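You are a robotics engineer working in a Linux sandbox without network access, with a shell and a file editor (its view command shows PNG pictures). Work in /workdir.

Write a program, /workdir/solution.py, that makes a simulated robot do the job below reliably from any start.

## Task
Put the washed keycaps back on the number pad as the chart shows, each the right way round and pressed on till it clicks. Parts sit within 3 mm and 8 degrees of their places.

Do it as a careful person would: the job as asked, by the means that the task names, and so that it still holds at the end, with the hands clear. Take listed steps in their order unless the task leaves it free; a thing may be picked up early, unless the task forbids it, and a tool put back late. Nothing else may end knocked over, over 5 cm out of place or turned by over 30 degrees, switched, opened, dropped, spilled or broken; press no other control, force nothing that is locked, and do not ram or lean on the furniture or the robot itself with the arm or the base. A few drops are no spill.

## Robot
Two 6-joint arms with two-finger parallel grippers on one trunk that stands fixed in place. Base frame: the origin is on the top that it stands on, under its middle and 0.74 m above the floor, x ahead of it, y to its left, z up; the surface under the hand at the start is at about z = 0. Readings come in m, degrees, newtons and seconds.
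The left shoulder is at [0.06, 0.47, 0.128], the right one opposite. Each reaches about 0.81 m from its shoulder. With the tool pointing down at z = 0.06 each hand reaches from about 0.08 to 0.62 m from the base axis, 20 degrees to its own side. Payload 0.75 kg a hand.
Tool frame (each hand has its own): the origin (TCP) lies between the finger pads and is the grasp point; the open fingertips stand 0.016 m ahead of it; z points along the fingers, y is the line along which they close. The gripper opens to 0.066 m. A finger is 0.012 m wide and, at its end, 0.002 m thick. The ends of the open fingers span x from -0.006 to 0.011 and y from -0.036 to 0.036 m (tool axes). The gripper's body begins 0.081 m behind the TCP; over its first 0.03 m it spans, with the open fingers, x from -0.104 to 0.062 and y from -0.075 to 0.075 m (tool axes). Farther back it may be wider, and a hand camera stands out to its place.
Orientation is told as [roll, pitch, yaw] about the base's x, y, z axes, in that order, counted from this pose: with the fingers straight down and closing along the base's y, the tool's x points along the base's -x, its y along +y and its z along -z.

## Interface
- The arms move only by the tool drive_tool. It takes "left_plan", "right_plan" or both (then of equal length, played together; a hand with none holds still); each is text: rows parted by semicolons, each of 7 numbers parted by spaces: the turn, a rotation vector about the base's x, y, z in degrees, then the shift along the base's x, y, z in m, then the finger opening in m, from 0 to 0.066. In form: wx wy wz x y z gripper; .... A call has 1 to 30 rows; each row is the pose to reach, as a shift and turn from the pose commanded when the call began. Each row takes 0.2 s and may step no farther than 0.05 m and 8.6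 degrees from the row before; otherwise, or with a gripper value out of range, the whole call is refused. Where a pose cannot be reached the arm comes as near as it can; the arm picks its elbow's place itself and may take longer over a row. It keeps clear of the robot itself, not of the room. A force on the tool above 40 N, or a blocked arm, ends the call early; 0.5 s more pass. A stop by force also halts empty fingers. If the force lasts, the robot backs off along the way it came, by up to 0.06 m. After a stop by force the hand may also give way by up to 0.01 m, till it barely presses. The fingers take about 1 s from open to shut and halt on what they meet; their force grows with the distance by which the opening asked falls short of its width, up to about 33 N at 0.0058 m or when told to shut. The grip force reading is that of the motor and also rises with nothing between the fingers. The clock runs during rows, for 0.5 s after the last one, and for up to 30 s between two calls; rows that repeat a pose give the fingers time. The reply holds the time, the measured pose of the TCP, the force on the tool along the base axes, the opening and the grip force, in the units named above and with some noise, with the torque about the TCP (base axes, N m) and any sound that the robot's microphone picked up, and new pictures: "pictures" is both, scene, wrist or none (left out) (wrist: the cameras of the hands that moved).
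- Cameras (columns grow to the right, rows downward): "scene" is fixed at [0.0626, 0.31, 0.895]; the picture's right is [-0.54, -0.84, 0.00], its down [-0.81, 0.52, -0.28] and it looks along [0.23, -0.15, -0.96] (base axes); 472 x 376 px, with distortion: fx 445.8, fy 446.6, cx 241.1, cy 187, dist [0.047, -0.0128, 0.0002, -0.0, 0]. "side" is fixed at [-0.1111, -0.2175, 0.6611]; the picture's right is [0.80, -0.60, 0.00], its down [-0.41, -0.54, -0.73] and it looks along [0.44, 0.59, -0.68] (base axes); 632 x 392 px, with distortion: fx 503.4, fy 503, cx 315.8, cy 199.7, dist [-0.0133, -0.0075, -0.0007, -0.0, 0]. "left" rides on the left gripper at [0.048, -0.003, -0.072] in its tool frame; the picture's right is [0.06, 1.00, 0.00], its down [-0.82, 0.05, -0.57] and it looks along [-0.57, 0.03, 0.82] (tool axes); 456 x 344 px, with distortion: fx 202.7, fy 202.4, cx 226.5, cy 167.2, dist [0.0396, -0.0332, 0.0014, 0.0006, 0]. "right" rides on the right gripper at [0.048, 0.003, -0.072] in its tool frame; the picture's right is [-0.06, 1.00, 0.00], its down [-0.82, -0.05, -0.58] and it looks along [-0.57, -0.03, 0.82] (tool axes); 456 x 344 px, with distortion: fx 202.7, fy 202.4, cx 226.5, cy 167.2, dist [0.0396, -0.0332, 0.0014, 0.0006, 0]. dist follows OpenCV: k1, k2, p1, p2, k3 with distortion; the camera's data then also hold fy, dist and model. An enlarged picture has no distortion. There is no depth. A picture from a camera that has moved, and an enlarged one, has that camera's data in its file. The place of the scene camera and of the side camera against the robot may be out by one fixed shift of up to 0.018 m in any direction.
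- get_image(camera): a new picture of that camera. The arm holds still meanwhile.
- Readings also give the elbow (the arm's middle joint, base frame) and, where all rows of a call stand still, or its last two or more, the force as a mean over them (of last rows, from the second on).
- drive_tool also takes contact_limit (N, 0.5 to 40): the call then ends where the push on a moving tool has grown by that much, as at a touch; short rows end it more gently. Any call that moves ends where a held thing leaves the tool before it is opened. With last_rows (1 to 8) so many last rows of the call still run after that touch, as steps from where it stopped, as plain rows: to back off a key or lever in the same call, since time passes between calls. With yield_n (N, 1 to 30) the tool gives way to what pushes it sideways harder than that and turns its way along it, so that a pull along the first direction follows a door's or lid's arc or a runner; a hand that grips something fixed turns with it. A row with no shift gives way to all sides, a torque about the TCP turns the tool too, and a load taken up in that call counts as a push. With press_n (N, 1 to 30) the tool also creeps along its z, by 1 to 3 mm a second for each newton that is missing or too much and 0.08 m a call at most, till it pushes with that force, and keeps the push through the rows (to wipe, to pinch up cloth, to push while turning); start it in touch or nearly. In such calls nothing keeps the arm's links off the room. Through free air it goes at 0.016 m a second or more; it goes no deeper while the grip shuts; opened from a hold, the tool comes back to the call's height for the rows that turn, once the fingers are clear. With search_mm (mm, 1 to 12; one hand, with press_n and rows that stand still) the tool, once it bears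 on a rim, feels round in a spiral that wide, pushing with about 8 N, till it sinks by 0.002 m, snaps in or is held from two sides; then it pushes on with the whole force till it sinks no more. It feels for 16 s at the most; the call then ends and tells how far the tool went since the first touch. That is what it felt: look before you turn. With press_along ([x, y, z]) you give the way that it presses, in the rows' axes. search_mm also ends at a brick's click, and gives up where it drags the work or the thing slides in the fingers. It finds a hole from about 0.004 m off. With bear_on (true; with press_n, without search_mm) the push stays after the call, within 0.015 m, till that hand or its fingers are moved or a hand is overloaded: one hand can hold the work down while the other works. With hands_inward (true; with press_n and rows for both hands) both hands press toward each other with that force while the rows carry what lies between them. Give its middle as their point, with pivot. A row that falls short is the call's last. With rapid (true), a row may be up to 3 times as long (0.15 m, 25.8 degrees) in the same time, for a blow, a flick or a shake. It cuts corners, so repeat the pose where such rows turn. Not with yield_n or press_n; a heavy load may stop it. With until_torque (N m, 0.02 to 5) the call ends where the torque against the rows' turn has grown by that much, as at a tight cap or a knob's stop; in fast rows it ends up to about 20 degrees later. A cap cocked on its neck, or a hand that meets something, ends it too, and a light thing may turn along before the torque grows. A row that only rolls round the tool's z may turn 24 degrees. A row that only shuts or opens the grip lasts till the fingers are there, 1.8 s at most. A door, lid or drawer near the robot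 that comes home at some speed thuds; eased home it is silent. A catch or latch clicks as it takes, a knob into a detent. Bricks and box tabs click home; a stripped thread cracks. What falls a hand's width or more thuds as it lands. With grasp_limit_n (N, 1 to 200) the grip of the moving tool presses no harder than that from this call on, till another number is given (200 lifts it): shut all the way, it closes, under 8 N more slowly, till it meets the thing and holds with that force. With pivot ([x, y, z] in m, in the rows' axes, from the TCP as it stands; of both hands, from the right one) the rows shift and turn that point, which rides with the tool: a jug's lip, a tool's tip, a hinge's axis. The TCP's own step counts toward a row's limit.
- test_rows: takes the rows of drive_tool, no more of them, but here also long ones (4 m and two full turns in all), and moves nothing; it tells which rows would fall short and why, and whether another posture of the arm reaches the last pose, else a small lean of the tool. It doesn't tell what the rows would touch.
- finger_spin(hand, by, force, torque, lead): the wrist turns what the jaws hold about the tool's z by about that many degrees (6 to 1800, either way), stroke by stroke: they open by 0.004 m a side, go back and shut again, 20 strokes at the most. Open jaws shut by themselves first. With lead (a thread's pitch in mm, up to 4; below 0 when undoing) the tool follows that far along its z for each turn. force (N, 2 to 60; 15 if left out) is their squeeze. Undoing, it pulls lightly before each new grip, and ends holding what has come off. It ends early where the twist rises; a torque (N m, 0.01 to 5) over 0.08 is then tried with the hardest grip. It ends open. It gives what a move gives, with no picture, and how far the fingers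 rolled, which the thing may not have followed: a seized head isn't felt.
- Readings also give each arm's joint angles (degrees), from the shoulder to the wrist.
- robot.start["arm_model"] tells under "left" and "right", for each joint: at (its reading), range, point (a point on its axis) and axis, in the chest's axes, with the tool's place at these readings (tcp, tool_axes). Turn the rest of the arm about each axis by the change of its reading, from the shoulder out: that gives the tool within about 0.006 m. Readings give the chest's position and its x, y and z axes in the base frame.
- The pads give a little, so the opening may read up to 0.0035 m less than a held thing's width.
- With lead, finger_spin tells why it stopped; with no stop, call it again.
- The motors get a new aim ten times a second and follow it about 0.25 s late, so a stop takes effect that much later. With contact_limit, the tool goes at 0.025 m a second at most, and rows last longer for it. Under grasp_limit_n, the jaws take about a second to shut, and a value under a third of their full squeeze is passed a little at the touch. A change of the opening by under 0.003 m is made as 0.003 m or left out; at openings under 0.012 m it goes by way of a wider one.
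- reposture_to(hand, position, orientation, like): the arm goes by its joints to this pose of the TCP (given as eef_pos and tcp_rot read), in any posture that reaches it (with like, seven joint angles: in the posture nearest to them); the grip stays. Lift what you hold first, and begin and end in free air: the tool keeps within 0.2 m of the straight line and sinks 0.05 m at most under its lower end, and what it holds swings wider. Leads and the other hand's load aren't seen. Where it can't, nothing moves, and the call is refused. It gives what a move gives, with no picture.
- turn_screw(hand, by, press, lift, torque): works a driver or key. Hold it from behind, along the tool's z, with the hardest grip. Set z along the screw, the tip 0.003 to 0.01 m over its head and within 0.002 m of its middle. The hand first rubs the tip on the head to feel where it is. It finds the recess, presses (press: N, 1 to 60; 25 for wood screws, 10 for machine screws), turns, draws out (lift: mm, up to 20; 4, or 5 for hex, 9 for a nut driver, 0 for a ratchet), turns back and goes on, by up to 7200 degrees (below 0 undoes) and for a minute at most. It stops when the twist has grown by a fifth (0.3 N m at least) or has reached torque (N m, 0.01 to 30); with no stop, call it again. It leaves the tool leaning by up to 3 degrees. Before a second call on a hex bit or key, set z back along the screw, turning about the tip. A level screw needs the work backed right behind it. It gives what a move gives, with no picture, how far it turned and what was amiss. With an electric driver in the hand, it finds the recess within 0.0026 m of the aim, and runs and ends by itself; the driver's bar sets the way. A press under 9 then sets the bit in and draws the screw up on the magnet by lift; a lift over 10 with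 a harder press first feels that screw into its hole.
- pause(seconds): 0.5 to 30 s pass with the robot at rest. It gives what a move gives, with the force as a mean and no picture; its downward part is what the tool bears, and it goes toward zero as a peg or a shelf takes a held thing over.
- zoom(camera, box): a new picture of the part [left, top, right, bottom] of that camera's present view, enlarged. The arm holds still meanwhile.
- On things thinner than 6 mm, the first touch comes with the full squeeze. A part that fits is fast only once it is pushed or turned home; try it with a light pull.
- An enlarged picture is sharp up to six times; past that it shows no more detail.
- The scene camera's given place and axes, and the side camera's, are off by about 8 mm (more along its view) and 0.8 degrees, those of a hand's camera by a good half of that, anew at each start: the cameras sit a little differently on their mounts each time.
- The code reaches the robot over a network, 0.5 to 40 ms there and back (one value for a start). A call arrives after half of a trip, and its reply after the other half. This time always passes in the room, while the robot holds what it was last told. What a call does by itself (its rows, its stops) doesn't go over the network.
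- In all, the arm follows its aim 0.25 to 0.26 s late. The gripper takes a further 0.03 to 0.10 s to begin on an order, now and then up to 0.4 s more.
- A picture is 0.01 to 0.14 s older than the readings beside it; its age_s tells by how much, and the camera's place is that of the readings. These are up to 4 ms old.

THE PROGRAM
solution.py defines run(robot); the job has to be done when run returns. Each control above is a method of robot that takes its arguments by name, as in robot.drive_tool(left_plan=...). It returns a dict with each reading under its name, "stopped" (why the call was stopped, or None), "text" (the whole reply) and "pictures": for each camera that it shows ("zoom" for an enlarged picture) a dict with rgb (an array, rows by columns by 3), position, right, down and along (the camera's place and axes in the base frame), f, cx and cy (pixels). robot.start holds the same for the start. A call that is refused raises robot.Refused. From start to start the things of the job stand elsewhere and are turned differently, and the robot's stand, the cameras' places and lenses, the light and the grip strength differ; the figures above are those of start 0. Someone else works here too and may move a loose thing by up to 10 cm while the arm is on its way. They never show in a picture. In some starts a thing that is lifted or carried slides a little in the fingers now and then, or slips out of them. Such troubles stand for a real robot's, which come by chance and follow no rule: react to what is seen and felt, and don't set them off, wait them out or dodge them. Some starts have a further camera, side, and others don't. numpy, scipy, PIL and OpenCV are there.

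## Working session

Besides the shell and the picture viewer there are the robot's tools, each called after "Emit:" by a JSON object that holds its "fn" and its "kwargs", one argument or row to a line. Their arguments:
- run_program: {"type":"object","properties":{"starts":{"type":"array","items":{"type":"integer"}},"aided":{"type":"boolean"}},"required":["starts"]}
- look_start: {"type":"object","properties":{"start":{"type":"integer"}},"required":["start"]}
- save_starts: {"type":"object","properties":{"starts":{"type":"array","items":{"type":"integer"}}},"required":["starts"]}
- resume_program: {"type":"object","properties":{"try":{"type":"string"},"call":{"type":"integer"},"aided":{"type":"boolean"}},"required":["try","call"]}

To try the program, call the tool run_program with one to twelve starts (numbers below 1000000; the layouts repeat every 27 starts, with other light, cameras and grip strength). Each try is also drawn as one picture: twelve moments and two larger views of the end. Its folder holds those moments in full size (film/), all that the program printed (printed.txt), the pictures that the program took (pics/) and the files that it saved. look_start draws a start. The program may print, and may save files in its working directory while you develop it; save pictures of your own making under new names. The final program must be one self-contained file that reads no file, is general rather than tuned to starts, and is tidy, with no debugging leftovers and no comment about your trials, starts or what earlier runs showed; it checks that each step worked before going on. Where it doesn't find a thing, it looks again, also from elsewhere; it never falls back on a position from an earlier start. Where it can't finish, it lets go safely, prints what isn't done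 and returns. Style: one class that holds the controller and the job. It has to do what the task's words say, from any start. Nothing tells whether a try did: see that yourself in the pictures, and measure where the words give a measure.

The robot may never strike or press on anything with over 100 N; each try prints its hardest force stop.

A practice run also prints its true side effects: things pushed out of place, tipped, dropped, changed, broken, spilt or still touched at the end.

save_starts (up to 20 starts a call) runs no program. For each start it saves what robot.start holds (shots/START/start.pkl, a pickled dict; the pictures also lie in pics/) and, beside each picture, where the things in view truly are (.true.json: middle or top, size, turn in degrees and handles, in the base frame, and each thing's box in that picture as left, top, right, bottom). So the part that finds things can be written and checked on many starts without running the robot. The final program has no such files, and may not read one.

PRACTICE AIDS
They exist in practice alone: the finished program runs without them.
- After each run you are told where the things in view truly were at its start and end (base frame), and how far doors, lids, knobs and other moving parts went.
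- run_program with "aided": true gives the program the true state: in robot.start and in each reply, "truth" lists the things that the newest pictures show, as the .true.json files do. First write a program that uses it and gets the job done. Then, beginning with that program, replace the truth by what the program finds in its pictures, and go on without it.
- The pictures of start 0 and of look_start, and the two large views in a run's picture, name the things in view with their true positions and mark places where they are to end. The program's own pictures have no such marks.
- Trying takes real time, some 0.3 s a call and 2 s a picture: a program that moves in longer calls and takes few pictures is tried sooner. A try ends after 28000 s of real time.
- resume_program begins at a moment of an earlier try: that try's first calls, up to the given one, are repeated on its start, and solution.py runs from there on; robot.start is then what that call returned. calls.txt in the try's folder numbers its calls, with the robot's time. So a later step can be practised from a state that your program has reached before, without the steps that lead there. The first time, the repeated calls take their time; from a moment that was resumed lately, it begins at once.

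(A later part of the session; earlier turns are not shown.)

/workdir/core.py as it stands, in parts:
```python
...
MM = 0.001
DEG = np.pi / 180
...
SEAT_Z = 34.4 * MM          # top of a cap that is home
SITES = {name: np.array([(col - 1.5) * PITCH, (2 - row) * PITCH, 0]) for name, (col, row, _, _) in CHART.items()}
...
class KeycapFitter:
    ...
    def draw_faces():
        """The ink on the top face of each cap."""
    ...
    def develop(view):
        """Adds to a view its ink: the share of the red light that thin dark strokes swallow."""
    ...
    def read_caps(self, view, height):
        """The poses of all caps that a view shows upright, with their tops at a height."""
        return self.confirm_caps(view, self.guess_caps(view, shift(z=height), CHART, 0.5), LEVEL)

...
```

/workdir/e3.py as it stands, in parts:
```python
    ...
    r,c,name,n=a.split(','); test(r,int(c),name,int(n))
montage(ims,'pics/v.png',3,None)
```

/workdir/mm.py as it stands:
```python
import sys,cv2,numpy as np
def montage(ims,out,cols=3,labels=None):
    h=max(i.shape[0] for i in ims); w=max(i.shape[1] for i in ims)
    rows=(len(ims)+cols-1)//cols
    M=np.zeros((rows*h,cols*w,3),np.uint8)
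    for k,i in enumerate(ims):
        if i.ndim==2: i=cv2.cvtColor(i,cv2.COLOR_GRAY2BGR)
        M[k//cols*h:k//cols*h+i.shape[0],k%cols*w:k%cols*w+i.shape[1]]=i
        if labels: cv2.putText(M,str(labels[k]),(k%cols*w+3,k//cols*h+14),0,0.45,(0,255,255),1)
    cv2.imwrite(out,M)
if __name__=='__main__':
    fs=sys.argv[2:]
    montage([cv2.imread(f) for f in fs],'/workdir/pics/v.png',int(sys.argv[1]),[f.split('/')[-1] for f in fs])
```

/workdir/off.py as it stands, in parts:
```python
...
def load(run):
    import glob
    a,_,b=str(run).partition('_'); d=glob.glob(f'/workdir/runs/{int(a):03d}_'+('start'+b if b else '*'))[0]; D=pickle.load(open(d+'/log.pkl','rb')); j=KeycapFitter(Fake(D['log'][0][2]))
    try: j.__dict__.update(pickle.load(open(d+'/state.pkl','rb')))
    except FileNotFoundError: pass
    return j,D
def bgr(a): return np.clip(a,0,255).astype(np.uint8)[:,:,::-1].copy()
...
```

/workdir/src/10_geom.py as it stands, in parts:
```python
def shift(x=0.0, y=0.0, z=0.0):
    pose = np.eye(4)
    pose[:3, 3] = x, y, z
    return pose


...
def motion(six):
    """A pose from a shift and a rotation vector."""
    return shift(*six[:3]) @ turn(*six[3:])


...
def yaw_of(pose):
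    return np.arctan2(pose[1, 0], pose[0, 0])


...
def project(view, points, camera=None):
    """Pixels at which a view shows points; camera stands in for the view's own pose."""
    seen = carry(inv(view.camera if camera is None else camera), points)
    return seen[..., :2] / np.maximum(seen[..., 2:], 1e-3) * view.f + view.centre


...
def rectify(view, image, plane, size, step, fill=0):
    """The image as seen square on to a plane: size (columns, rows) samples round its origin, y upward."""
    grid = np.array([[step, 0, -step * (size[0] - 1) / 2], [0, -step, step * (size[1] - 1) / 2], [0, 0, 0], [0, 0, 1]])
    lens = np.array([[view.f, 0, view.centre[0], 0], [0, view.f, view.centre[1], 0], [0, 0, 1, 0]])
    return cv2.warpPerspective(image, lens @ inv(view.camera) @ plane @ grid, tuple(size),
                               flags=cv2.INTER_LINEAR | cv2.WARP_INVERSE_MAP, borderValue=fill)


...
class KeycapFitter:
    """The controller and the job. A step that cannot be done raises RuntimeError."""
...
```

Emit:
{"fn": "run_program", "kwargs": {
  "starts": [623156,780237,345128,782273,251997,354921]
}}

```text
start 623156: the program ran to its end; ended at 998 s after 857 calls; force stops 0; side effects: none; picture: runs/048_start623156/film.png
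truly, at the start (base frame, m): number pad middle [0.327, 0.197, 0.011], turned -2.0 degrees; num keycap middle [0.112, 0.352, 0.006], turned -123.0 degrees; slash keycap middle [0.288, 0.316, 0.006], turned -111.0 degrees; star keycap middle [0.334, -0.007, 0.006], turned -66.0 degrees; minus keycap middle [0.171, 0.101, 0.006], turned -62.0 degrees; seven keycap middle [0.246, 0.179, 0.006], turned -15.0 degrees; eight keycap middle [0.247, 0.267, 0.006], turned 37.0 degrees; nine keycap middle [0.108, 0.243, 0.006], turned 150.0 degrees; plus keycap middle [0.415, 0.132, 0.006], turned -68.0 degrees; four keycap middle [0.219, 0.44, 0.006], turned -141.0 degrees; five keycap middle [0.24, 0.136, 0.006], turned -103.0 degrees; six keycap middle [0.24, 0.059, 0.006], turned -179.0 degrees; one keycap middle [0.41, 0.201, 0.006], turned -169.0 degrees; two keycap middle [0.181, 0.033, 0.006], turned 36.0 degrees; three keycap middle [0.172, 0.155, 0.006], turned -51.0 degrees; enter keycap middle [0.387, 0.376, 0.006], turned -127.0 degrees
truly, at the end (base frame, m): number pad middle [0.316, 0.208, 0.011], turned 0.0 degrees; num keycap middle [0.287, 0.24, 0.029], turned 0.0 degrees; slash keycap middle [0.306, 0.24, 0.029], turned 0.0 degrees; star keycap middle [0.325, 0.24, 0.029], turned 0.0 degrees; minus keycap middle [0.344, 0.24, 0.029], turned 0.0 degrees; seven keycap middle [0.287, 0.221, 0.029], turned 0.0 degrees; eight keycap middle [0.306, 0.221, 0.029], turned 0.0 degrees; nine keycap middle [0.325, 0.221, 0.029], turned 0.0 degrees; plus keycap middle [0.344, 0.212, 0.029], turned 0.0 degrees; four keycap middle [0.287, 0.202, 0.029], turned -1.0 degrees; five keycap middle [0.306, 0.202, 0.029], turned 0.0 degrees; six keycap middle [0.325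, 0.202, 0.029], turned 0.0 degrees; one keycap middle [0.287, 0.183, 0.029], turned 0.0 degrees; two keycap middle [0.306, 0.183, 0.029], turned 0.0 degrees; three keycap middle [0.325, 0.183, 0.029], turned -1.0 degrees; enter keycap middle [0.344, 0.174, 0.029], turned 0.0 degrees
Cap "one" needs another try: stopped in row 12 (left hand): the held thing left the tool; the commanded pose is now the measured one
Cap "dot" needs another try: it has slid in the fingers
Cap "dot" needs another try: stopped in row 9 (left hand): the held thing left the tool; the commanded pose is now the measured one
All caps are pressed on.

start 780237: the program ran to its end; ended at 862 s after 688 calls; force stops 0; side effects: none; picture: runs/048_start780237/film.png
truly, at the start (base frame, m): number pad middle [0.255, 0.15, 0.011], turned -90.0 degrees; num keycap middle [0.156, 0.221, 0.006], turned -99.0 degrees; slash keycap middle [0.135, 0.132, 0.006], turned -114.0 degrees; star keycap middle [0.34, -0.063, 0.006], turned -78.0 degrees; minus keycap middle [0.156, 0.067, 0.006], turned 127.0 degrees; seven keycap middle [0.068, 0.098, 0.006], turned -133.0 degrees; eight keycap middle [0.332, 0.279, 0.006], turned -69.0 degrees; nine keycap middle [0.164, 0.334, 0.006], turned 123.0 degrees; plus keycap middle [0.368, 0.108, 0.006], turned 8.0 degrees; four keycap middle [0.301, 0.23, 0.006], turned 138.0 degrees; five keycap middle [0.184, 0.011, 0.006], turned -80.0 degrees; six keycap middle [0.307, 0.014, 0.006], turned -64.0 degrees; one keycap middle [0.187, 0.266, 0.006], turned 60.0 degrees; two keycap middle [0.123, -0.03, 0.006], turned 113.0 degrees; three keycap middle [0.312, 0.054, 0.006], turned -14.0 degrees; enter keycap middle [0.376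, 0.165, 0.006], turned -94.0 degrees
truly, at the end (base frame, m): number pad middle [0.248, 0.164, 0.011], turned -91.0 degrees; num keycap middle [0.281, 0.193, 0.029], turned -91.0 degrees; slash keycap middle [0.28, 0.174, 0.029], turned -91.0 degrees; star keycap middle [0.28, 0.155, 0.029], turned -90.0 degrees; minus keycap middle [0.28, 0.136, 0.029], turned -91.0 degrees; seven keycap middle [0.262, 0.193, 0.029], turned -90.0 degrees; eight keycap middle [0.261, 0.174, 0.029], turned -90.0 degrees; nine keycap middle [0.261, 0.155, 0.029], turned -91.0 degrees; plus keycap middle [0.252, 0.136, 0.029], turned -90.0 degrees; four keycap middle [0.243, 0.193, 0.029], turned -90.0 degrees; five keycap middle [0.242, 0.174, 0.029], turned -91.0 degrees; six keycap middle [0.242, 0.155, 0.029], turned -91.0 degrees; one keycap middle [0.224, 0.193, 0.029], turned -90.0 degrees; two keycap middle [0.223, 0.174, 0.029], turned -90.0 degrees; three keycap middle [0.223, 0.155, 0.029], turned -91.0 degrees; enter keycap middle [0.213, 0.136, 0.029], turned -91.0 degrees
Cap "minus" needs another try: stopped in row 5 (left hand): the held thing left the tool; the commanded pose is now the measured one
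Cap "dot" needs another try: the fingers did not get a good hold of it
Cap "dot" needs another try: the fingers did not get a good hold of it
All caps are pressed on.

start 345128: the program ran to its end; ended at 755 s after 625 calls; force stops 0; side effects: none; picture: runs/048_start345128/film.png
truly, at the start (base frame, m): number pad middle [0.255, 0.2, 0.011], turned -90.0 degrees; num keycap middle [0.307, 0.439, 0.006], turned 160.0 degrees; slash keycap middle [0.161, 0.299, 0.006], turned -81.0 degrees; star keycap middle [0.295, 0.024, 0.006], turned -112.0 degrees; minus keycap middle [0.147, 0.21, 0.006], turned -74.0 degrees; seven keycap middle [0.148, 0.116, 0.006], turned 170.0 degrees; eight keycap middle [0.204, 0.342, 0.006], turned -96.0 degrees; nine keycap middle [0.019, 0.243, 0.006], turned -74.0 degrees; plus keycap middle [0.37, 0.162, 0.006], turned 160.0 degrees; four keycap middle [0.23, 0.298, 0.006], turned -6.0 degrees; five keycap middle [0.282, 0.064, 0.006], turned 15.0 degrees; six keycap middle [0.283, 0.11, 0.006], turned -92.0 degrees; one keycap middle [0.247, 0.383, 0.006], turned 10.0 degrees; two keycap middle [0.197, 0.013, 0.006], turned 169.0 degrees; three keycap middle [0.195, 0.089, 0.006], turned -45.0 degrees; enter keycap middle [0.387, 0.283, 0.006], turned 151.0 degrees
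truly, at the end (base frame, m): number pad middle [0.248, 0.224, 0.011], turned -87.0 degrees; num keycap middle [0.279, 0.255, 0.029], turned -87.0 degrees; slash keycap middle [0.28, 0.236, 0.029], turned -86.0 degrees; star keycap middle [0.281, 0.217, 0.029], turned -87.0 degrees; minus keycap middle [0.282, 0.198, 0.029], turned -87.0 degrees; seven keycap middle [0.26, 0.253, 0.029], turned -86.0 degrees; eight keycap middle [0.261, 0.234, 0.029], turned -86.0 degrees; nine keycap middle [0.262, 0.215, 0.029], turned -87.0 degrees; plus keycap middle [0.253, 0.196, 0.029], turned -87.0 degrees; four keycap middle [0.241, 0.252, 0.029], turned -86.0 degrees; five keycap middle [0.242, 0.233, 0.029], turned -87.0 degrees; six keycap middle [0.243, 0.214, 0.029], turned -87.0 degrees; one keycap middle [0.222, 0.251, 0.029], turned -86.0 degrees; two keycap middle [0.223, 0.232, 0.029], turned -87.0 degrees; three keycap middle [0.224, 0.213, 0.029], turned -86.0 degrees; enter keycap middle [0.215, 0.194, 0.029], turned -87.0 degrees
Cap "nine" needs another try: stopped in row 8 (left hand): the held thing left the tool; the commanded pose is now the measured one
Cap "four" needs another try: it is not seen to stay on its stem
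Cap "plus" needs another try: the fingers did not get a good hold of it
All caps are pressed on.

start 782273: the program ran to its end; ended at 756 s after 604 calls; force stops 0; side effects: none; picture: runs/048_start782273/film.png
truly, at the start (base frame, m): number pad middle [0.255, 0.15, 0.011], turned -90.0 degrees; num keycap middle [0.108, 0.276, 0.006], turned -138.0 degrees; slash keycap middle [0.37, 0.194, 0.006], turned -54.0 degrees; star keycap middle [0.428, -0.057, 0.006], turned -133.0 degrees; minus keycap middle [0.105, 0.146, 0.006], turned -69.0 degrees; seven keycap middle [0.187, 0.028, 0.006], turned -109.0 degrees; eight keycap middle [0.14, 0.205, 0.006], turned -101.0 degrees; nine keycap middle [0.134, 0.352, 0.006], turned 90.0 degrees; plus keycap middle [0.435, 0.158, 0.006], turned 121.0 degrees; four keycap middle [0.19, 0.342, 0.006], turned -29.0 degrees; five keycap middle [0.362, 0.018, 0.006], turned -56.0 degrees; six keycap middle [0.297, 0.054, 0.006], turned -108.0 degrees; one keycap middle [0.3, 0.275, 0.006], turned 17.0 degrees; two keycap middle [0.186, -0.061, 0.006], turned 108.0 degrees; three keycap middle [0.227, 0.033, 0.006], turned -23.0 degrees; enter keycap middle [0.384, 0.328, 0.006], turned -16.0 degrees
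truly, at the end (base frame, m): number pad middle [0.253, 0.161, 0.011], turned -90.0 degrees; num keycap middle [0.285, 0.19, 0.029], turned -90.0 degrees; slash keycap middle [0.285, 0.171, 0.029], turned -90.0 degrees; star keycap middle [0.285, 0.151, 0.029], turned -90.0 degrees; minus keycap middle [0.285, 0.132, 0.029], turned -90.0 degrees; seven keycap middle [0.266, 0.19, 0.029], turned -90.0 degrees; eight keycap middle [0.266, 0.17, 0.029], turned -90.0 degrees; nine keycap middle [0.266, 0.151, 0.029], turned -90.0 degrees; plus keycap middle [0.257, 0.132, 0.029], turned -90.0 degrees; four keycap middle [0.247, 0.189, 0.029], turned -90.0 degrees; five keycap middle [0.247, 0.17, 0.029], turned -90.0 degrees; six keycap middle [0.247, 0.151, 0.029], turned -90.0 degrees; one keycap middle [0.228, 0.189, 0.029], turned -90.0 degrees; two keycap middle [0.228, 0.17, 0.029], turned -90.0 degrees; three keycap middle [0.228, 0.151, 0.029], turned -90.0 degrees; enter keycap middle [0.219, 0.132, 0.029], turned -90.0 degrees
Cap "two" needs another try: it has slid in the fingers
Cap "two" needs another try: stopped in row 3 (left hand): the held thing left the tool; the commanded pose is now the measured one
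Cap "three" needs another try: it has slid in the fingers
All caps are pressed on.

start 251997: the program ran to its end; ended at 684 s after 557 calls; force stops 0; side effects: none; picture: runs/048_start251997/film.png
truly, at the start (base frame, m): number pad middle [0.383, 0.212, 0.011], turned -88.0 degrees; num keycap middle [0.24, 0.308, 0.006], turned -36.0 degrees; slash keycap middle [0.266, 0.27, 0.006], turned -96.0 degrees; star keycap middle [0.421, 0.124, 0.006], turned -70.0 degrees; minus keycap middle [0.235, 0.183, 0.006], turned 91.0 degrees; seven keycap middle [0.209, 0.03, 0.006], turned -80.0 degrees; eight keycap middle [0.216, 0.231, 0.006], turned -95.0 degrees; nine keycap middle [0.117, 0.248, 0.006], turned -60.0 degrees; plus keycap middle [0.426, 0.059, 0.006], turned 109.0 degrees; four keycap middle [0.403, 0.342, 0.006], turned -153.0 degrees; five keycap middle [0.293, 0.148, 0.006], turned -76.0 degrees; six keycap middle [0.338, 0.046, 0.006], turned -49.0 degrees; one keycap middle [0.32, 0.35, 0.006], turned 171.0 degrees; two keycap middle [0.158, 0.13, 0.006], turned 162.0 degrees; three keycap middle [0.277, 0.203, 0.006], turned 68.0 degrees; enter keycap middle [0.451, 0.376, 0.006], turned -46.0 degrees
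truly, at the end (base frame, m): number pad middle [0.372, 0.222, 0.011], turned -90.0 degrees; num keycap middle [0.404, 0.25, 0.029], turned -90.0 degrees; slash keycap middle [0.404, 0.231, 0.029], turned -90.0 degrees; star keycap middle [0.404, 0.212, 0.029], turned -90.0 degrees; minus keycap middle [0.404, 0.193, 0.029], turned -91.0 degrees; seven keycap middle [0.385, 0.25, 0.029], turned -90.0 degrees; eight keycap middle [0.385, 0.231, 0.029], turned -90.0 degrees; nine keycap middle [0.385, 0.212, 0.029], turned -90.0 degrees; plus keycap middle [0.375, 0.193, 0.029], turned -90.0 degrees; four keycap middle [0.366, 0.25, 0.029], turned -90.0 degrees; five keycap middle [0.366, 0.231, 0.029], turned -90.0 degrees; six keycap middle [0.366, 0.212, 0.029], turned -90.0 degrees; one keycap middle [0.347, 0.25, 0.029], turned -91.0 degrees; two keycap middle [0.347, 0.231, 0.029], turned -90.0 degrees; three keycap middle [0.347, 0.212, 0.029], turned -90.0 degrees; enter keycap middle [0.337, 0.193, 0.029], turned -90.0 degrees
Cap "slash" needs another try: it is no longer where it was seen
All caps are pressed on.

start 354921: the program ran to its end; ended at 735 s after 606 calls; force stops 0; side effects: none; picture: runs/048_start354921/film.png
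truly, at the start (base frame, m): number pad middle [0.383, 0.212, 0.011], turned -88.0 degrees; num keycap middle [0.24, 0.308, 0.006], turned -36.0 degrees; slash keycap middle [0.266, 0.27, 0.006], turned -96.0 degrees; star keycap middle [0.421, 0.124, 0.006], turned -70.0 degrees; minus keycap middle [0.235, 0.183, 0.006], turned 91.0 degrees; seven keycap middle [0.209, 0.03, 0.006], turned -80.0 degrees; eight keycap middle [0.216, 0.231, 0.006], turned -95.0 degrees; nine keycap middle [0.117, 0.248, 0.006], turned -60.0 degrees; plus keycap middle [0.426, 0.059, 0.006], turned 109.0 degrees; four keycap middle [0.403, 0.342, 0.006], turned -153.0 degrees; five keycap middle [0.293, 0.148, 0.006], turned -76.0 degrees; six keycap middle [0.338, 0.046, 0.006], turned -49.0 degrees; one keycap middle [0.32, 0.35, 0.006], turned 171.0 degrees; two keycap middle [0.158, 0.13, 0.006], turned 162.0 degrees; three keycap middle [0.277, 0.203, 0.006], turned 68.0 degrees; enter keycap middle [0.451, 0.376, 0.006], turned -46.0 degrees
truly, at the end (base frame, m): number pad middle [0.38, 0.217, 0.011], turned -90.0 degrees; num keycap middle [0.412, 0.245, 0.029], turned -90.0 degrees; slash keycap middle [0.412, 0.226, 0.029], turned -90.0 degrees; star keycap middle [0.412, 0.207, 0.029], turned -90.0 degrees; minus keycap middle [0.412, 0.188, 0.029], turned -90.0 degrees; seven keycap middle [0.393, 0.245, 0.029], turned -90.0 degrees; eight keycap middle [0.393, 0.226, 0.029], turned -89.0 degrees; nine keycap middle [0.393, 0.207, 0.029], turned -90.0 degrees; plus keycap middle [0.383, 0.188, 0.029], turned -90.0 degrees; four keycap middle [0.374, 0.245, 0.029], turned -89.0 degrees; five keycap middle [0.374, 0.226, 0.029], turned -90.0 degrees; six keycap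 middle [0.374, 0.207, 0.029], turned -90.0 degrees; one keycap middle [0.354, 0.245, 0.029], turned -90.0 degrees; two keycap middle [0.355, 0.226, 0.029], turned -89.0 degrees; three keycap middle [0.355, 0.207, 0.029], turned -90.0 degrees; enter keycap middle [0.345, 0.188, 0.029], turned -90.0 degrees
Cap "nine" needs another try: it has slid in the fingers
Cap "nine" needs another try: stopped in row 12 (left hand): the held thing left the tool; the commanded pose is now the measured one
Cap "nine" needs another try: it is no longer where it was seen
All caps are pressed on.
```

```bash
cd /workdir && ls runs/048_start623156/pics | tail -3; ls runs/048_start623156/pics | wc -l; cat $(ls runs/048_start623156/pics/*.json | tail -1) | tr -d ' \n' | cut -c1-400
```

```text
907_zoom.png
911_zoom.json
911_zoom.png
398
{"position":[0.3243,0.2006,0.2667],"right":[0.2018,-0.9795,0.0025],"down":[-0.8787,-0.18,0.4421],"along":[-0.4326,-0.0914,-0.897],"f":592.2,"cx":222.2,"cy":455.7,"age_s":0.023}
```

```bash
cd /workdir && cat > endcheck.py <<'E'
import glob,json,re
from off import *
j=KeycapFitter.__new__(KeycapFitter); j.faces=j.draw_faces(); ims=[]; labs=[]
for d in sorted(sum([glob.glob(f'runs/{a}_*') for a in sys.argv[1:]],[])):
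    f=max(glob.glob(d+'/pics/*_zoom.json'),key=lambda s:int(re.findall(r'(\d+)_zoom',s)[0])); p=json.load(open(f))
    cam=np.eye(4); cam[:3,:3]=np.column_stack([p[k] for k in('right','down','along')]); cam[:3,3]=p['position']
    v=j.develop(SimpleNamespace(rgb=cv2.imread(f[:-4]+'png')[:,:,::-1].astype(np.float32),camera=cam,f=p['f'],centre=np.array([p['cx'],p['cy']]),pixel=.21/p['f']))
    caps=j.read_caps(v,SEAT_Z); known=[n for n in caps if n not in('zero','dot')]
    K=np.array([[v.f,0,v.centre[0]],[0,v.f,v.centre[1]],[0,0,1]])
    _,r,t=cv2.solvePnP(np.array([SITES[n] for n in known]),np.array([project(v,caps[n][:3,3]) for n in known]),K,None)
    v.camera=inv(motion(np.r_[t.ravel(),r.ravel()])); caps=j.read_caps(v,0)
    out=['%s %.1fmm %.1fdeg dz%.1f'%(n,norm(caps[n][:3,3]-SITES[n])/MM,yaw_of(caps[n])/DEG,0) if n in caps else n+' UNSEEN' for n in('zero','dot')]
    print(d[5:],len(caps),*[o.replace(' dz0.0','') for o in out],'| worst of all: %.1fmm %.1fdeg'%(max(norm(caps[n][:3,3]-SITES[n]) for n in caps)/MM,max(abs(yaw_of(c)) for c in caps.values())/DEG))
    ims.append(bgr(rectify(v,v.rgb,shift(y=.005),(210,270),.00045))); labs.append(d[14:])
montage(ims,'pics/v.png',6,labs)
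E
python3 endcheck.py 048
```

```text
048_start251997 17 zero 0.1mm 0.5deg dot 0.0mm 0.0deg | worst of all: 0.1mm 0.7deg
048_start345128 17 zero 0.1mm 0.0deg dot 0.2mm -0.5deg | worst of all: 0.2mm 0.6deg
048_start354921 17 zero 0.1mm -0.1deg dot 0.1mm 0.5deg | worst of all: 0.1mm 0.7deg
048_start623156 17 zero 0.1mm 0.4deg dot 0.1mm -0.3deg | worst of all: 0.1mm 0.7deg
048_start780237 17 zero 0.1mm -0.6deg dot 0.1mm 0.4deg | worst of all: 0.1mm 0.6deg
048_start782273 17 zero 0.1mm -0.3deg dot 0.0mm -0.2deg | worst of all: 0.1mm 0.3deg
```

View /workdir/pics/v.png

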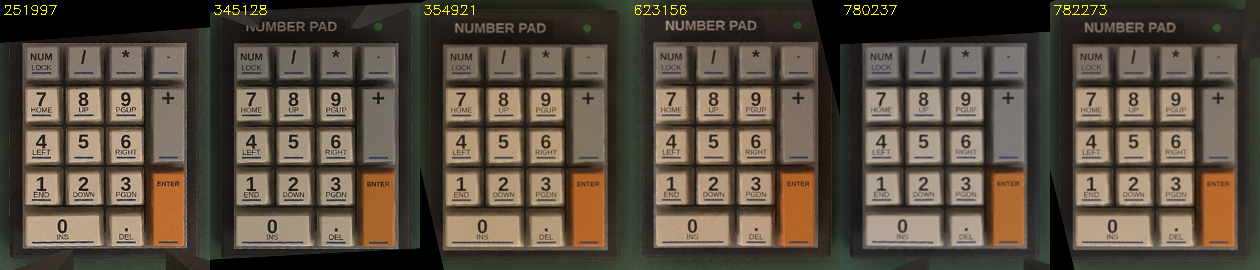

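Emit:
{"fn": "run_program", "kwargs": {
  "starts": [494161,118152,4734,540796,113307,533045]
}}

```text
start 494161: the program ran to its end; ended at 814 s after 676 calls; force stops 0; side effects: none; picture: runs/049_start494161/film.png
truly, at the start (base frame, m): number pad middle [0.255, 0.25, 0.011], turned -90.0 degrees; num keycap middle [0.043, 0.339, 0.006], turned 140.0 degrees; slash keycap middle [0.23, 0.342, 0.006], turned -108.0 degrees; star keycap middle [0.317, 0.159, 0.006], turned -126.0 degrees; minus keycap middle [0.046, 0.242, 0.006], turned 3.0 degrees; seven keycap middle [0.074, 0.176, 0.006], turned 107.0 degrees; eight keycap middle [0.164, 0.282, 0.006], turned 10.0 degrees; nine keycap middle [0.176, 0.41, 0.006], turned -101.0 degrees; plus keycap middle [0.402, 0.201, 0.006], turned 118.0 degrees; four keycap middle [0.222, 0.482, 0.006], turned -109.0 degrees; five keycap middle [0.288, 0.1, 0.006], turned -7.0 degrees; six keycap middle [0.249, 0.174, 0.006], turned 155.0 degrees; one keycap middle [0.393, 0.269, 0.006], turned -14.0 degrees; two keycap middle [0.066, 0.038, 0.006], turned -100.0 degrees; three keycap middle [0.093, 0.254, 0.006], turned -130.0 degrees; enter keycap middle [0.36, 0.352, 0.006], turned -156.0 degrees
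truly, at the end (base frame, m): number pad middle [0.252, 0.26, 0.011], turned -91.0 degrees; num keycap middle [0.285, 0.288, 0.029], turned -91.0 degrees; slash keycap middle [0.284, 0.268, 0.029], turned -91.0 degrees; star keycap middle [0.284, 0.249, 0.029], turned -91.0 degrees; minus keycap middle [0.283, 0.23, 0.029], turned -92.0 degrees; seven keycap middle [0.266, 0.288, 0.029], turned -91.0 degrees; eight keycap middle [0.265, 0.269, 0.029], turned -92.0 degrees; nine keycap middle [0.265, 0.25, 0.029], turned -91.0 degrees; plus keycap middle [0.255, 0.231, 0.029], turned -91.0 degrees; four keycap middle [0.247, 0.288, 0.029], turned -91.0 degrees; five keycap middle [0.246, 0.269, 0.029], turned -91.0 degrees; six keycap middle [0.246, 0.25, 0.029], turned -92.0 degrees; one keycap middle [0.228, 0.289, 0.029], turned -91.0 degrees; two keycap middle [0.227, 0.27, 0.029], turned -91.0 degrees; three keycap middle [0.227, 0.251, 0.029], turned -91.0 degrees; enter keycap middle [0.217, 0.232, 0.029], turned -91.0 degrees
Cap "five" needs another try: its socket does not find the stem
Cap "plus" needs another try: it is no longer where it was seen
All caps are pressed on.

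start 118152: the program ran to its end; ended at 685 s after 569 calls; force stops 0; side effects: none; picture: runs/049_start118152/film.png
truly, at the start (base frame, m): number pad middle [0.255, 0.25, 0.011], turned -90.0 degrees; num keycap middle [0.054, 0.346, 0.006], turned -109.0 degrees; slash keycap middle [0.283, 0.365, 0.006], turned -130.0 degrees; star keycap middle [0.295, 0.056, 0.006], turned -88.0 degrees; minus keycap middle [0.27, 0.099, 0.006], turned -78.0 degrees; seven keycap middle [0.085, 0.151, 0.006], turned 110.0 degrees; eight keycap middle [0.339, 0.341, 0.006], turned 26.0 degrees; nine keycap middle [0.163, 0.329, 0.006], turned 144.0 degrees; plus keycap middle [0.432, 0.26, 0.006], turned -125.0 degrees; four keycap middle [0.205, 0.446, 0.006], turned 122.0 degrees; five keycap middle [0.348, 0.122, 0.006], turned -157.0 degrees; six keycap middle [0.308, 0.14, 0.006], turned -107.0 degrees; one keycap middle [0.409, 0.322, 0.006], turned -74.0 degrees; two keycap middle [0.18, 0.04, 0.006], turned 77.0 degrees; three keycap middle [0.189, 0.131, 0.006], turned 36.0 degrees; enter keycap middle [0.291, 0.444, 0.006], turned 100.0 degrees
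truly, at the end (base frame, m): number pad middle [0.251, 0.254, 0.011], turned -90.0 degrees; num keycap middle [0.283, 0.283, 0.029], turned -90.0 degrees; slash keycap middle [0.283, 0.264, 0.029], turned -90.0 degrees; star keycap middle [0.283, 0.245, 0.029], turned -90.0 degrees; minus keycap middle [0.283, 0.226, 0.029], turned -90.0 degrees; seven keycap middle [0.264, 0.283, 0.029], turned -90.0 degrees; eight keycap middle [0.264, 0.264, 0.029], turned -91.0 degrees; nine keycap middle [0.264, 0.245, 0.029], turned -90.0 degrees; plus keycap middle [0.254, 0.226, 0.029], turned -90.0 degrees; four keycap middle [0.245, 0.283, 0.029], turned -89.0 degrees; five keycap middle [0.245, 0.264, 0.029], turned -90.0 degrees; six keycap middle [0.245, 0.245, 0.029], turned -91.0 degrees; one keycap middle [0.226, 0.283, 0.029], turned -90.0 degrees; two keycap middle [0.226, 0.264, 0.029], turned -90.0 degrees; three keycap middle [0.226, 0.245, 0.029], turned -90.0 degrees; enter keycap middle [0.216, 0.226, 0.029], turned -90.0 degrees
Cap "seven" needs another try: it has slid in the fingers
All caps are pressed on.

start 4734: the program ran to its end; ended at 754 s after 590 calls; force stops 0; side effects: none; picture: runs/049_start4734/film.png
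truly, at the start (base frame, m): number pad middle [0.305, 0.15, 0.011], turned -90.0 degrees; num keycap middle [0.099, 0.265, 0.006], turned -48.0 degrees; slash keycap middle [0.388, 0.224, 0.006], turned -80.0 degrees; star keycap middle [0.286, 0.028, 0.006], turned -75.0 degrees; minus keycap middle [0.173, 0.202, 0.006], turned -157.0 degrees; seven keycap middle [0.178, 0.083, 0.006], turned 75.0 degrees; eight keycap middle [0.299, 0.242, 0.006], turned -139.0 degrees; nine keycap middle [0.233, 0.285, 0.006], turned -9.0 degrees; plus keycap middle [0.426, 0.049, 0.006], turned 33.0 degrees; four keycap middle [0.261, 0.359, 0.006], turned 159.0 degrees; five keycap middle [0.413, 0.138, 0.006], turned 154.0 degrees; six keycap middle [0.362, 0.031, 0.006], turned 33.0 degrees; one keycap middle [0.328, 0.354, 0.006], turned 82.0 degrees; two keycap middle [0.164, 0.007, 0.006], turned 174.0 degrees; three keycap middle [0.319, 0.073, 0.006], turned 159.0 degrees; enter keycap middle [0.455, 0.33, 0.006], turned 102.0 degrees
truly, at the end (base frame, m): number pad middle [0.302, 0.159, 0.011], turned -92.0 degrees; num keycap middle [0.336, 0.186, 0.029], turned -93.0 degrees; slash keycap middle [0.335, 0.167, 0.029], turned -93.0 degrees; star keycap middle [0.334, 0.148, 0.029], turned -92.0 degrees; minus keycap middle [0.333, 0.129, 0.029], turned -93.0 degrees; seven keycap middle [0.317, 0.187, 0.029], turned -93.0 degrees; eight keycap middle [0.316, 0.168, 0.029], turned -92.0 degrees; nine keycap middle [0.315, 0.149, 0.029], turned -93.0 degrees; plus keycap middle [0.305, 0.131, 0.029], turned -92.0 degrees; four keycap middle [0.298, 0.188, 0.029], turned -92.0 degrees; five keycap middle [0.297, 0.169, 0.029], turned -93.0 degrees; six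 keycap middle [0.296, 0.15, 0.029], turned -93.0 degrees; one keycap middle [0.279, 0.189, 0.029], turned -93.0 degrees; two keycap middle [0.278, 0.17, 0.029], turned -93.0 degrees; three keycap middle [0.277, 0.151, 0.029], turned -93.0 degrees; enter keycap middle [0.267, 0.132, 0.029], turned -93.0 degrees
All caps are pressed on.

start 540796: the program ran to its end; ended at 923 s after 759 calls; force stops 0; side effects: none; picture: runs/049_start540796/film.png
truly, at the start (base frame, m): number pad middle [0.305, 0.2, 0.011], turned -90.0 degrees; num keycap middle [0.328, 0.531, 0.006], turned -176.0 degrees; slash keycap middle [0.276, 0.287, 0.006], turned -168.0 degrees; star keycap middle [0.369, 0.005, 0.006], turned -82.0 degrees; minus keycap middle [0.142, 0.231, 0.006], turned 160.0 degrees; seven keycap middle [0.188, 0.058, 0.006], turned -95.0 degrees; eight keycap middle [0.163, 0.329, 0.006], turned -142.0 degrees; nine keycap middle [0.319, 0.295, 0.006], turned 25.0 degrees; plus keycap middle [0.471, 0.201, 0.006], turned 43.0 degrees; four keycap middle [0.198, 0.486, 0.006], turned -146.0 degrees; five keycap middle [0.384, 0.064, 0.006], turned -35.0 degrees; six keycap middle [0.396, 0.123, 0.006], turned -41.0 degrees; one keycap middle [0.408, 0.329, 0.006], turned 26.0 degrees; two keycap middle [0.289, 0.073, 0.006], turned -94.0 degrees; three keycap middle [0.203, 0.218, 0.006], turned 171.0 degrees; enter keycap middle [0.416, 0.27, 0.006], turned -42.0 degrees
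truly, at the end (base frame, m): number pad middle [0.299, 0.208, 0.011], turned -91.0 degrees; num keycap middle [0.331, 0.236, 0.029], turned -91.0 degrees; slash keycap middle [0.331, 0.217, 0.029], turned -91.0 degrees; star keycap middle [0.331, 0.198, 0.029], turned -90.0 degrees; minus keycap middle [0.331, 0.179, 0.029], turned -91.0 degrees; seven keycap middle [0.312, 0.236, 0.029], turned -90.0 degrees; eight keycap middle [0.312, 0.217, 0.029], turned -91.0 degrees; nine keycap middle [0.312, 0.198, 0.029], turned -91.0 degrees; plus keycap middle [0.302, 0.179, 0.029], turned -90.0 degrees; four keycap middle [0.293, 0.237, 0.029], turned -91.0 degrees; five keycap middle [0.293, 0.217, 0.029], turned -91.0 degrees; six keycap middle [0.293, 0.198, 0.029], turned -91.0 degrees; one keycap middle [0.274, 0.237, 0.029], turned -91.0 degrees; two keycap middle [0.274, 0.218, 0.029], turned -91.0 degrees; three keycap middle [0.274, 0.199, 0.029], turned -90.0 degrees; enter keycap middle [0.264, 0.18, 0.029], turned -91.0 degrees
Cap "num" needs another try: it is no longer where it was seen
Cap "nine" needs another try: stopped in row 8 (left hand): the held thing left the tool; the commanded pose is now the measured one
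Cap "one" needs another try: stopped in row 17 (left hand): the held thing left the tool; the commanded pose is now the measured one
All caps are pressed on.

start 113307: the program ran to its end; ended at 688 s after 559 calls; force stops 0; side effects: none; picture: runs/049_start113307/film.png
truly, at the start (base frame, m): number pad middle [0.305, 0.25, 0.011], turned -90.0 degrees; num keycap middle [0.186, 0.444, 0.006], turned 168.0 degrees; slash keycap middle [0.212, 0.294, 0.006], turned 153.0 degrees; star keycap middle [0.415, 0.135, 0.006], turned -33.0 degrees; minus keycap middle [0.159, 0.196, 0.006], turned -60.0 degrees; seven keycap middle [0.225, 0.143, 0.006], turned 163.0 degrees; eight keycap middle [0.314, 0.435, 0.006], turned -141.0 degrees; nine keycap middle [0.138, 0.245, 0.006], turned -39.0 degrees; plus keycap middle [0.43, 0.246, 0.006], turned 20.0 degrees; four keycap middle [0.377, 0.519, 0.006], turned -11.0 degrees; five keycap middle [0.404, 0.184, 0.006], turned 103.0 degrees; six keycap middle [0.345, 0.138, 0.006], turned -71.0 degrees; one keycap middle [0.277, 0.343, 0.006], turned 55.0 degrees; two keycap middle [0.119, 0.159, 0.006], turned -14.0 degrees; three keycap middle [0.209, 0.194, 0.006], turned -122.0 degrees; enter keycap middle [0.401, 0.449, 0.006], turned 135.0 degrees
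truly, at the end (base frame, m): number pad middle [0.301, 0.257, 0.011], turned -91.0 degrees; num keycap middle [0.334, 0.284, 0.029], turned -91.0 degrees; slash keycap middle [0.334, 0.265, 0.029], turned -91.0 degrees; star keycap middle [0.333, 0.246, 0.029], turned -91.0 degrees; minus keycap middle [0.333, 0.227, 0.029], turned -91.0 degrees; seven keycap middle [0.315, 0.285, 0.029], turned -91.0 degrees; eight keycap middle [0.315, 0.266, 0.029], turned -91.0 degrees; nine keycap middle [0.314, 0.247, 0.029], turned -92.0 degrees; plus keycap middle [0.304, 0.228, 0.029], turned -91.0 degrees; four keycap middle [0.296, 0.285, 0.029], turned -91.0 degrees; five keycap middle [0.296, 0.266, 0.029], turned -91.0 degrees; six keycap middle [0.295, 0.247, 0.029], turned -92.0 degrees; one keycap middle [0.277, 0.286, 0.029], turned -91.0 degrees; two keycap middle [0.277, 0.267, 0.029], turned -91.0 degrees; three keycap middle [0.276, 0.248, 0.029], turned -91.0 degrees; enter keycap middle [0.266, 0.229, 0.029], turned -91.0 degrees
All caps are pressed on.

start 533045: the program ran to its end; ended at 918 s after 767 calls; force stops 0; side effects: none; picture: runs/049_start533045/film.png
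truly, at the start (base frame, m): number pad middle [0.255, 0.15, 0.011], turned -90.0 degrees; num keycap middle [0.085, 0.328, 0.006], turned -129.0 degrees; slash keycap middle [0.245, 0.236, 0.006], turned -102.0 degrees; star keycap middle [0.357, -0.062, 0.006], turned -20.0 degrees; minus keycap middle [0.085, 0.143, 0.006], turned -144.0 degrees; seven keycap middle [0.076, 0.049, 0.006], turned -175.0 degrees; eight keycap middle [0.268, 0.335, 0.006], turned -74.0 degrees; nine keycap middle [0.137, 0.282, 0.006], turned -121.0 degrees; plus keycap middle [0.378, 0.14, 0.006], turned 165.0 degrees; four keycap middle [0.334, 0.373, 0.006], turned -11.0 degrees; five keycap middle [0.38, 0.082, 0.006], turned -177.0 degrees; six keycap middle [0.178, 0.058, 0.006], turned -71.0 degrees; one keycap middle [0.303, 0.236, 0.006], turned 19.0 degrees; two keycap middle [0.134, -0.028, 0.006], turned -108.0 degrees; three keycap middle [0.315, 0.076, 0.006], turned -20.0 degrees; enter keycap middle [0.337, 0.29, 0.006], turned 113.0 degrees
truly, at the end (base frame, m): number pad middle [0.253, 0.155, 0.011], turned -89.0 degrees; num keycap middle [0.285, 0.185, 0.029], turned -89.0 degrees; slash keycap middle [0.285, 0.166, 0.029], turned -88.0 degrees; star keycap middle [0.286, 0.146, 0.029], turned -89.0 degrees; minus keycap middle [0.286, 0.127, 0.029], turned -88.0 degrees; seven keycap middle [0.266, 0.184, 0.029], turned -89.0 degrees; eight keycap middle [0.266, 0.165, 0.029], turned -89.0 degrees; nine keycap middle [0.267, 0.146, 0.029], turned -89.0 degrees; plus keycap middle [0.257, 0.127, 0.029], turned -89.0 degrees; four keycap middle [0.247, 0.184, 0.029], turned -89.0 degrees; five keycap middle [0.247, 0.165, 0.029], turned -89.0 degrees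; six keycap middle [0.248, 0.146, 0.029], turned -89.0 degrees; one keycap middle [0.228, 0.183, 0.029], turned -89.0 degrees; two keycap middle [0.228, 0.164, 0.029], turned -88.0 degrees; three keycap middle [0.228, 0.145, 0.029], turned -89.0 degrees; enter keycap middle [0.219, 0.126, 0.029], turned -90.0 degrees
Cap "num" needs another try: it is not seen in the fingers
Cap "minus" needs another try: stopped in row 3 (left hand): the held thing left the tool; the commanded pose is now the measured one
Cap "plus" needs another try: stopped in row 13 (left hand): the held thing left the tool; the commanded pose is now the measured one
Cap "one" needs another try: stopped in row 4 (left hand): the held thing left the tool; the commanded pose is now the measured one
Cap "three" needs another try: it has slid in the fingers
Cap "three" needs another try: it has slid in the fingers
All caps are pressed on.
```

```bash
cd /workdir && python3 endcheck.py 049
```

```text
049_start113307 17 zero 0.1mm 0.4deg dot 0.2mm -0.5deg | worst of all: 0.2mm 0.6deg
049_start118152 17 zero 0.1mm -0.0deg dot 0.1mm 0.2deg | worst of all: 0.1mm 1.0deg
049_start4734 17 zero 0.1mm 0.0deg dot 0.1mm -0.3deg | worst of all: 0.1mm 0.6deg
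049_start494161 17 zero 0.1mm -0.4deg dot 0.1mm -0.2deg | worst of all: 0.1mm 1.2deg
049_start533045 17 zero 0.2mm 0.1deg dot 0.1mm -0.4deg | worst of all: 0.2mm 1.1deg
049_start540796 17 zero 0.1mm -0.2deg dot 0.0mm -0.9deg | worst of all: 0.1mm 0.9deg
```

View /workdir/pics/v.png

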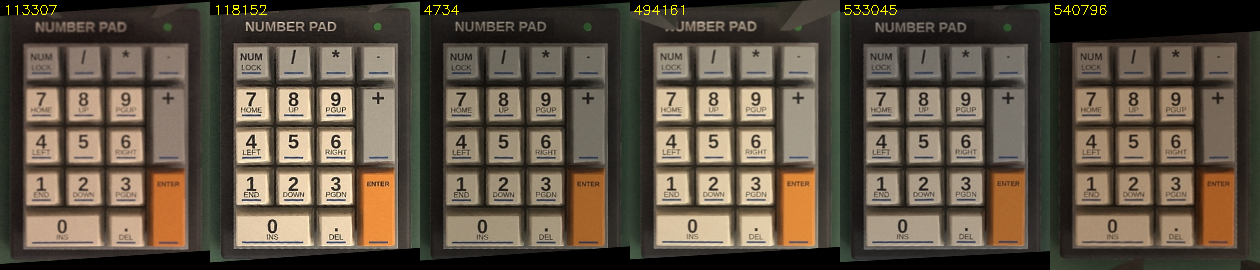

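```bash
cd /workdir && cmp solution.py final_v1.py && echo same && python -c "import ast;ast.parse(open('solution.py').read());print('ok')" && wc -l solution.py && grep -nE "open\(|truth|pickle|np\.load|imread|imwrite" solution.py
```

```text
same
ok
1435 solution.py
```

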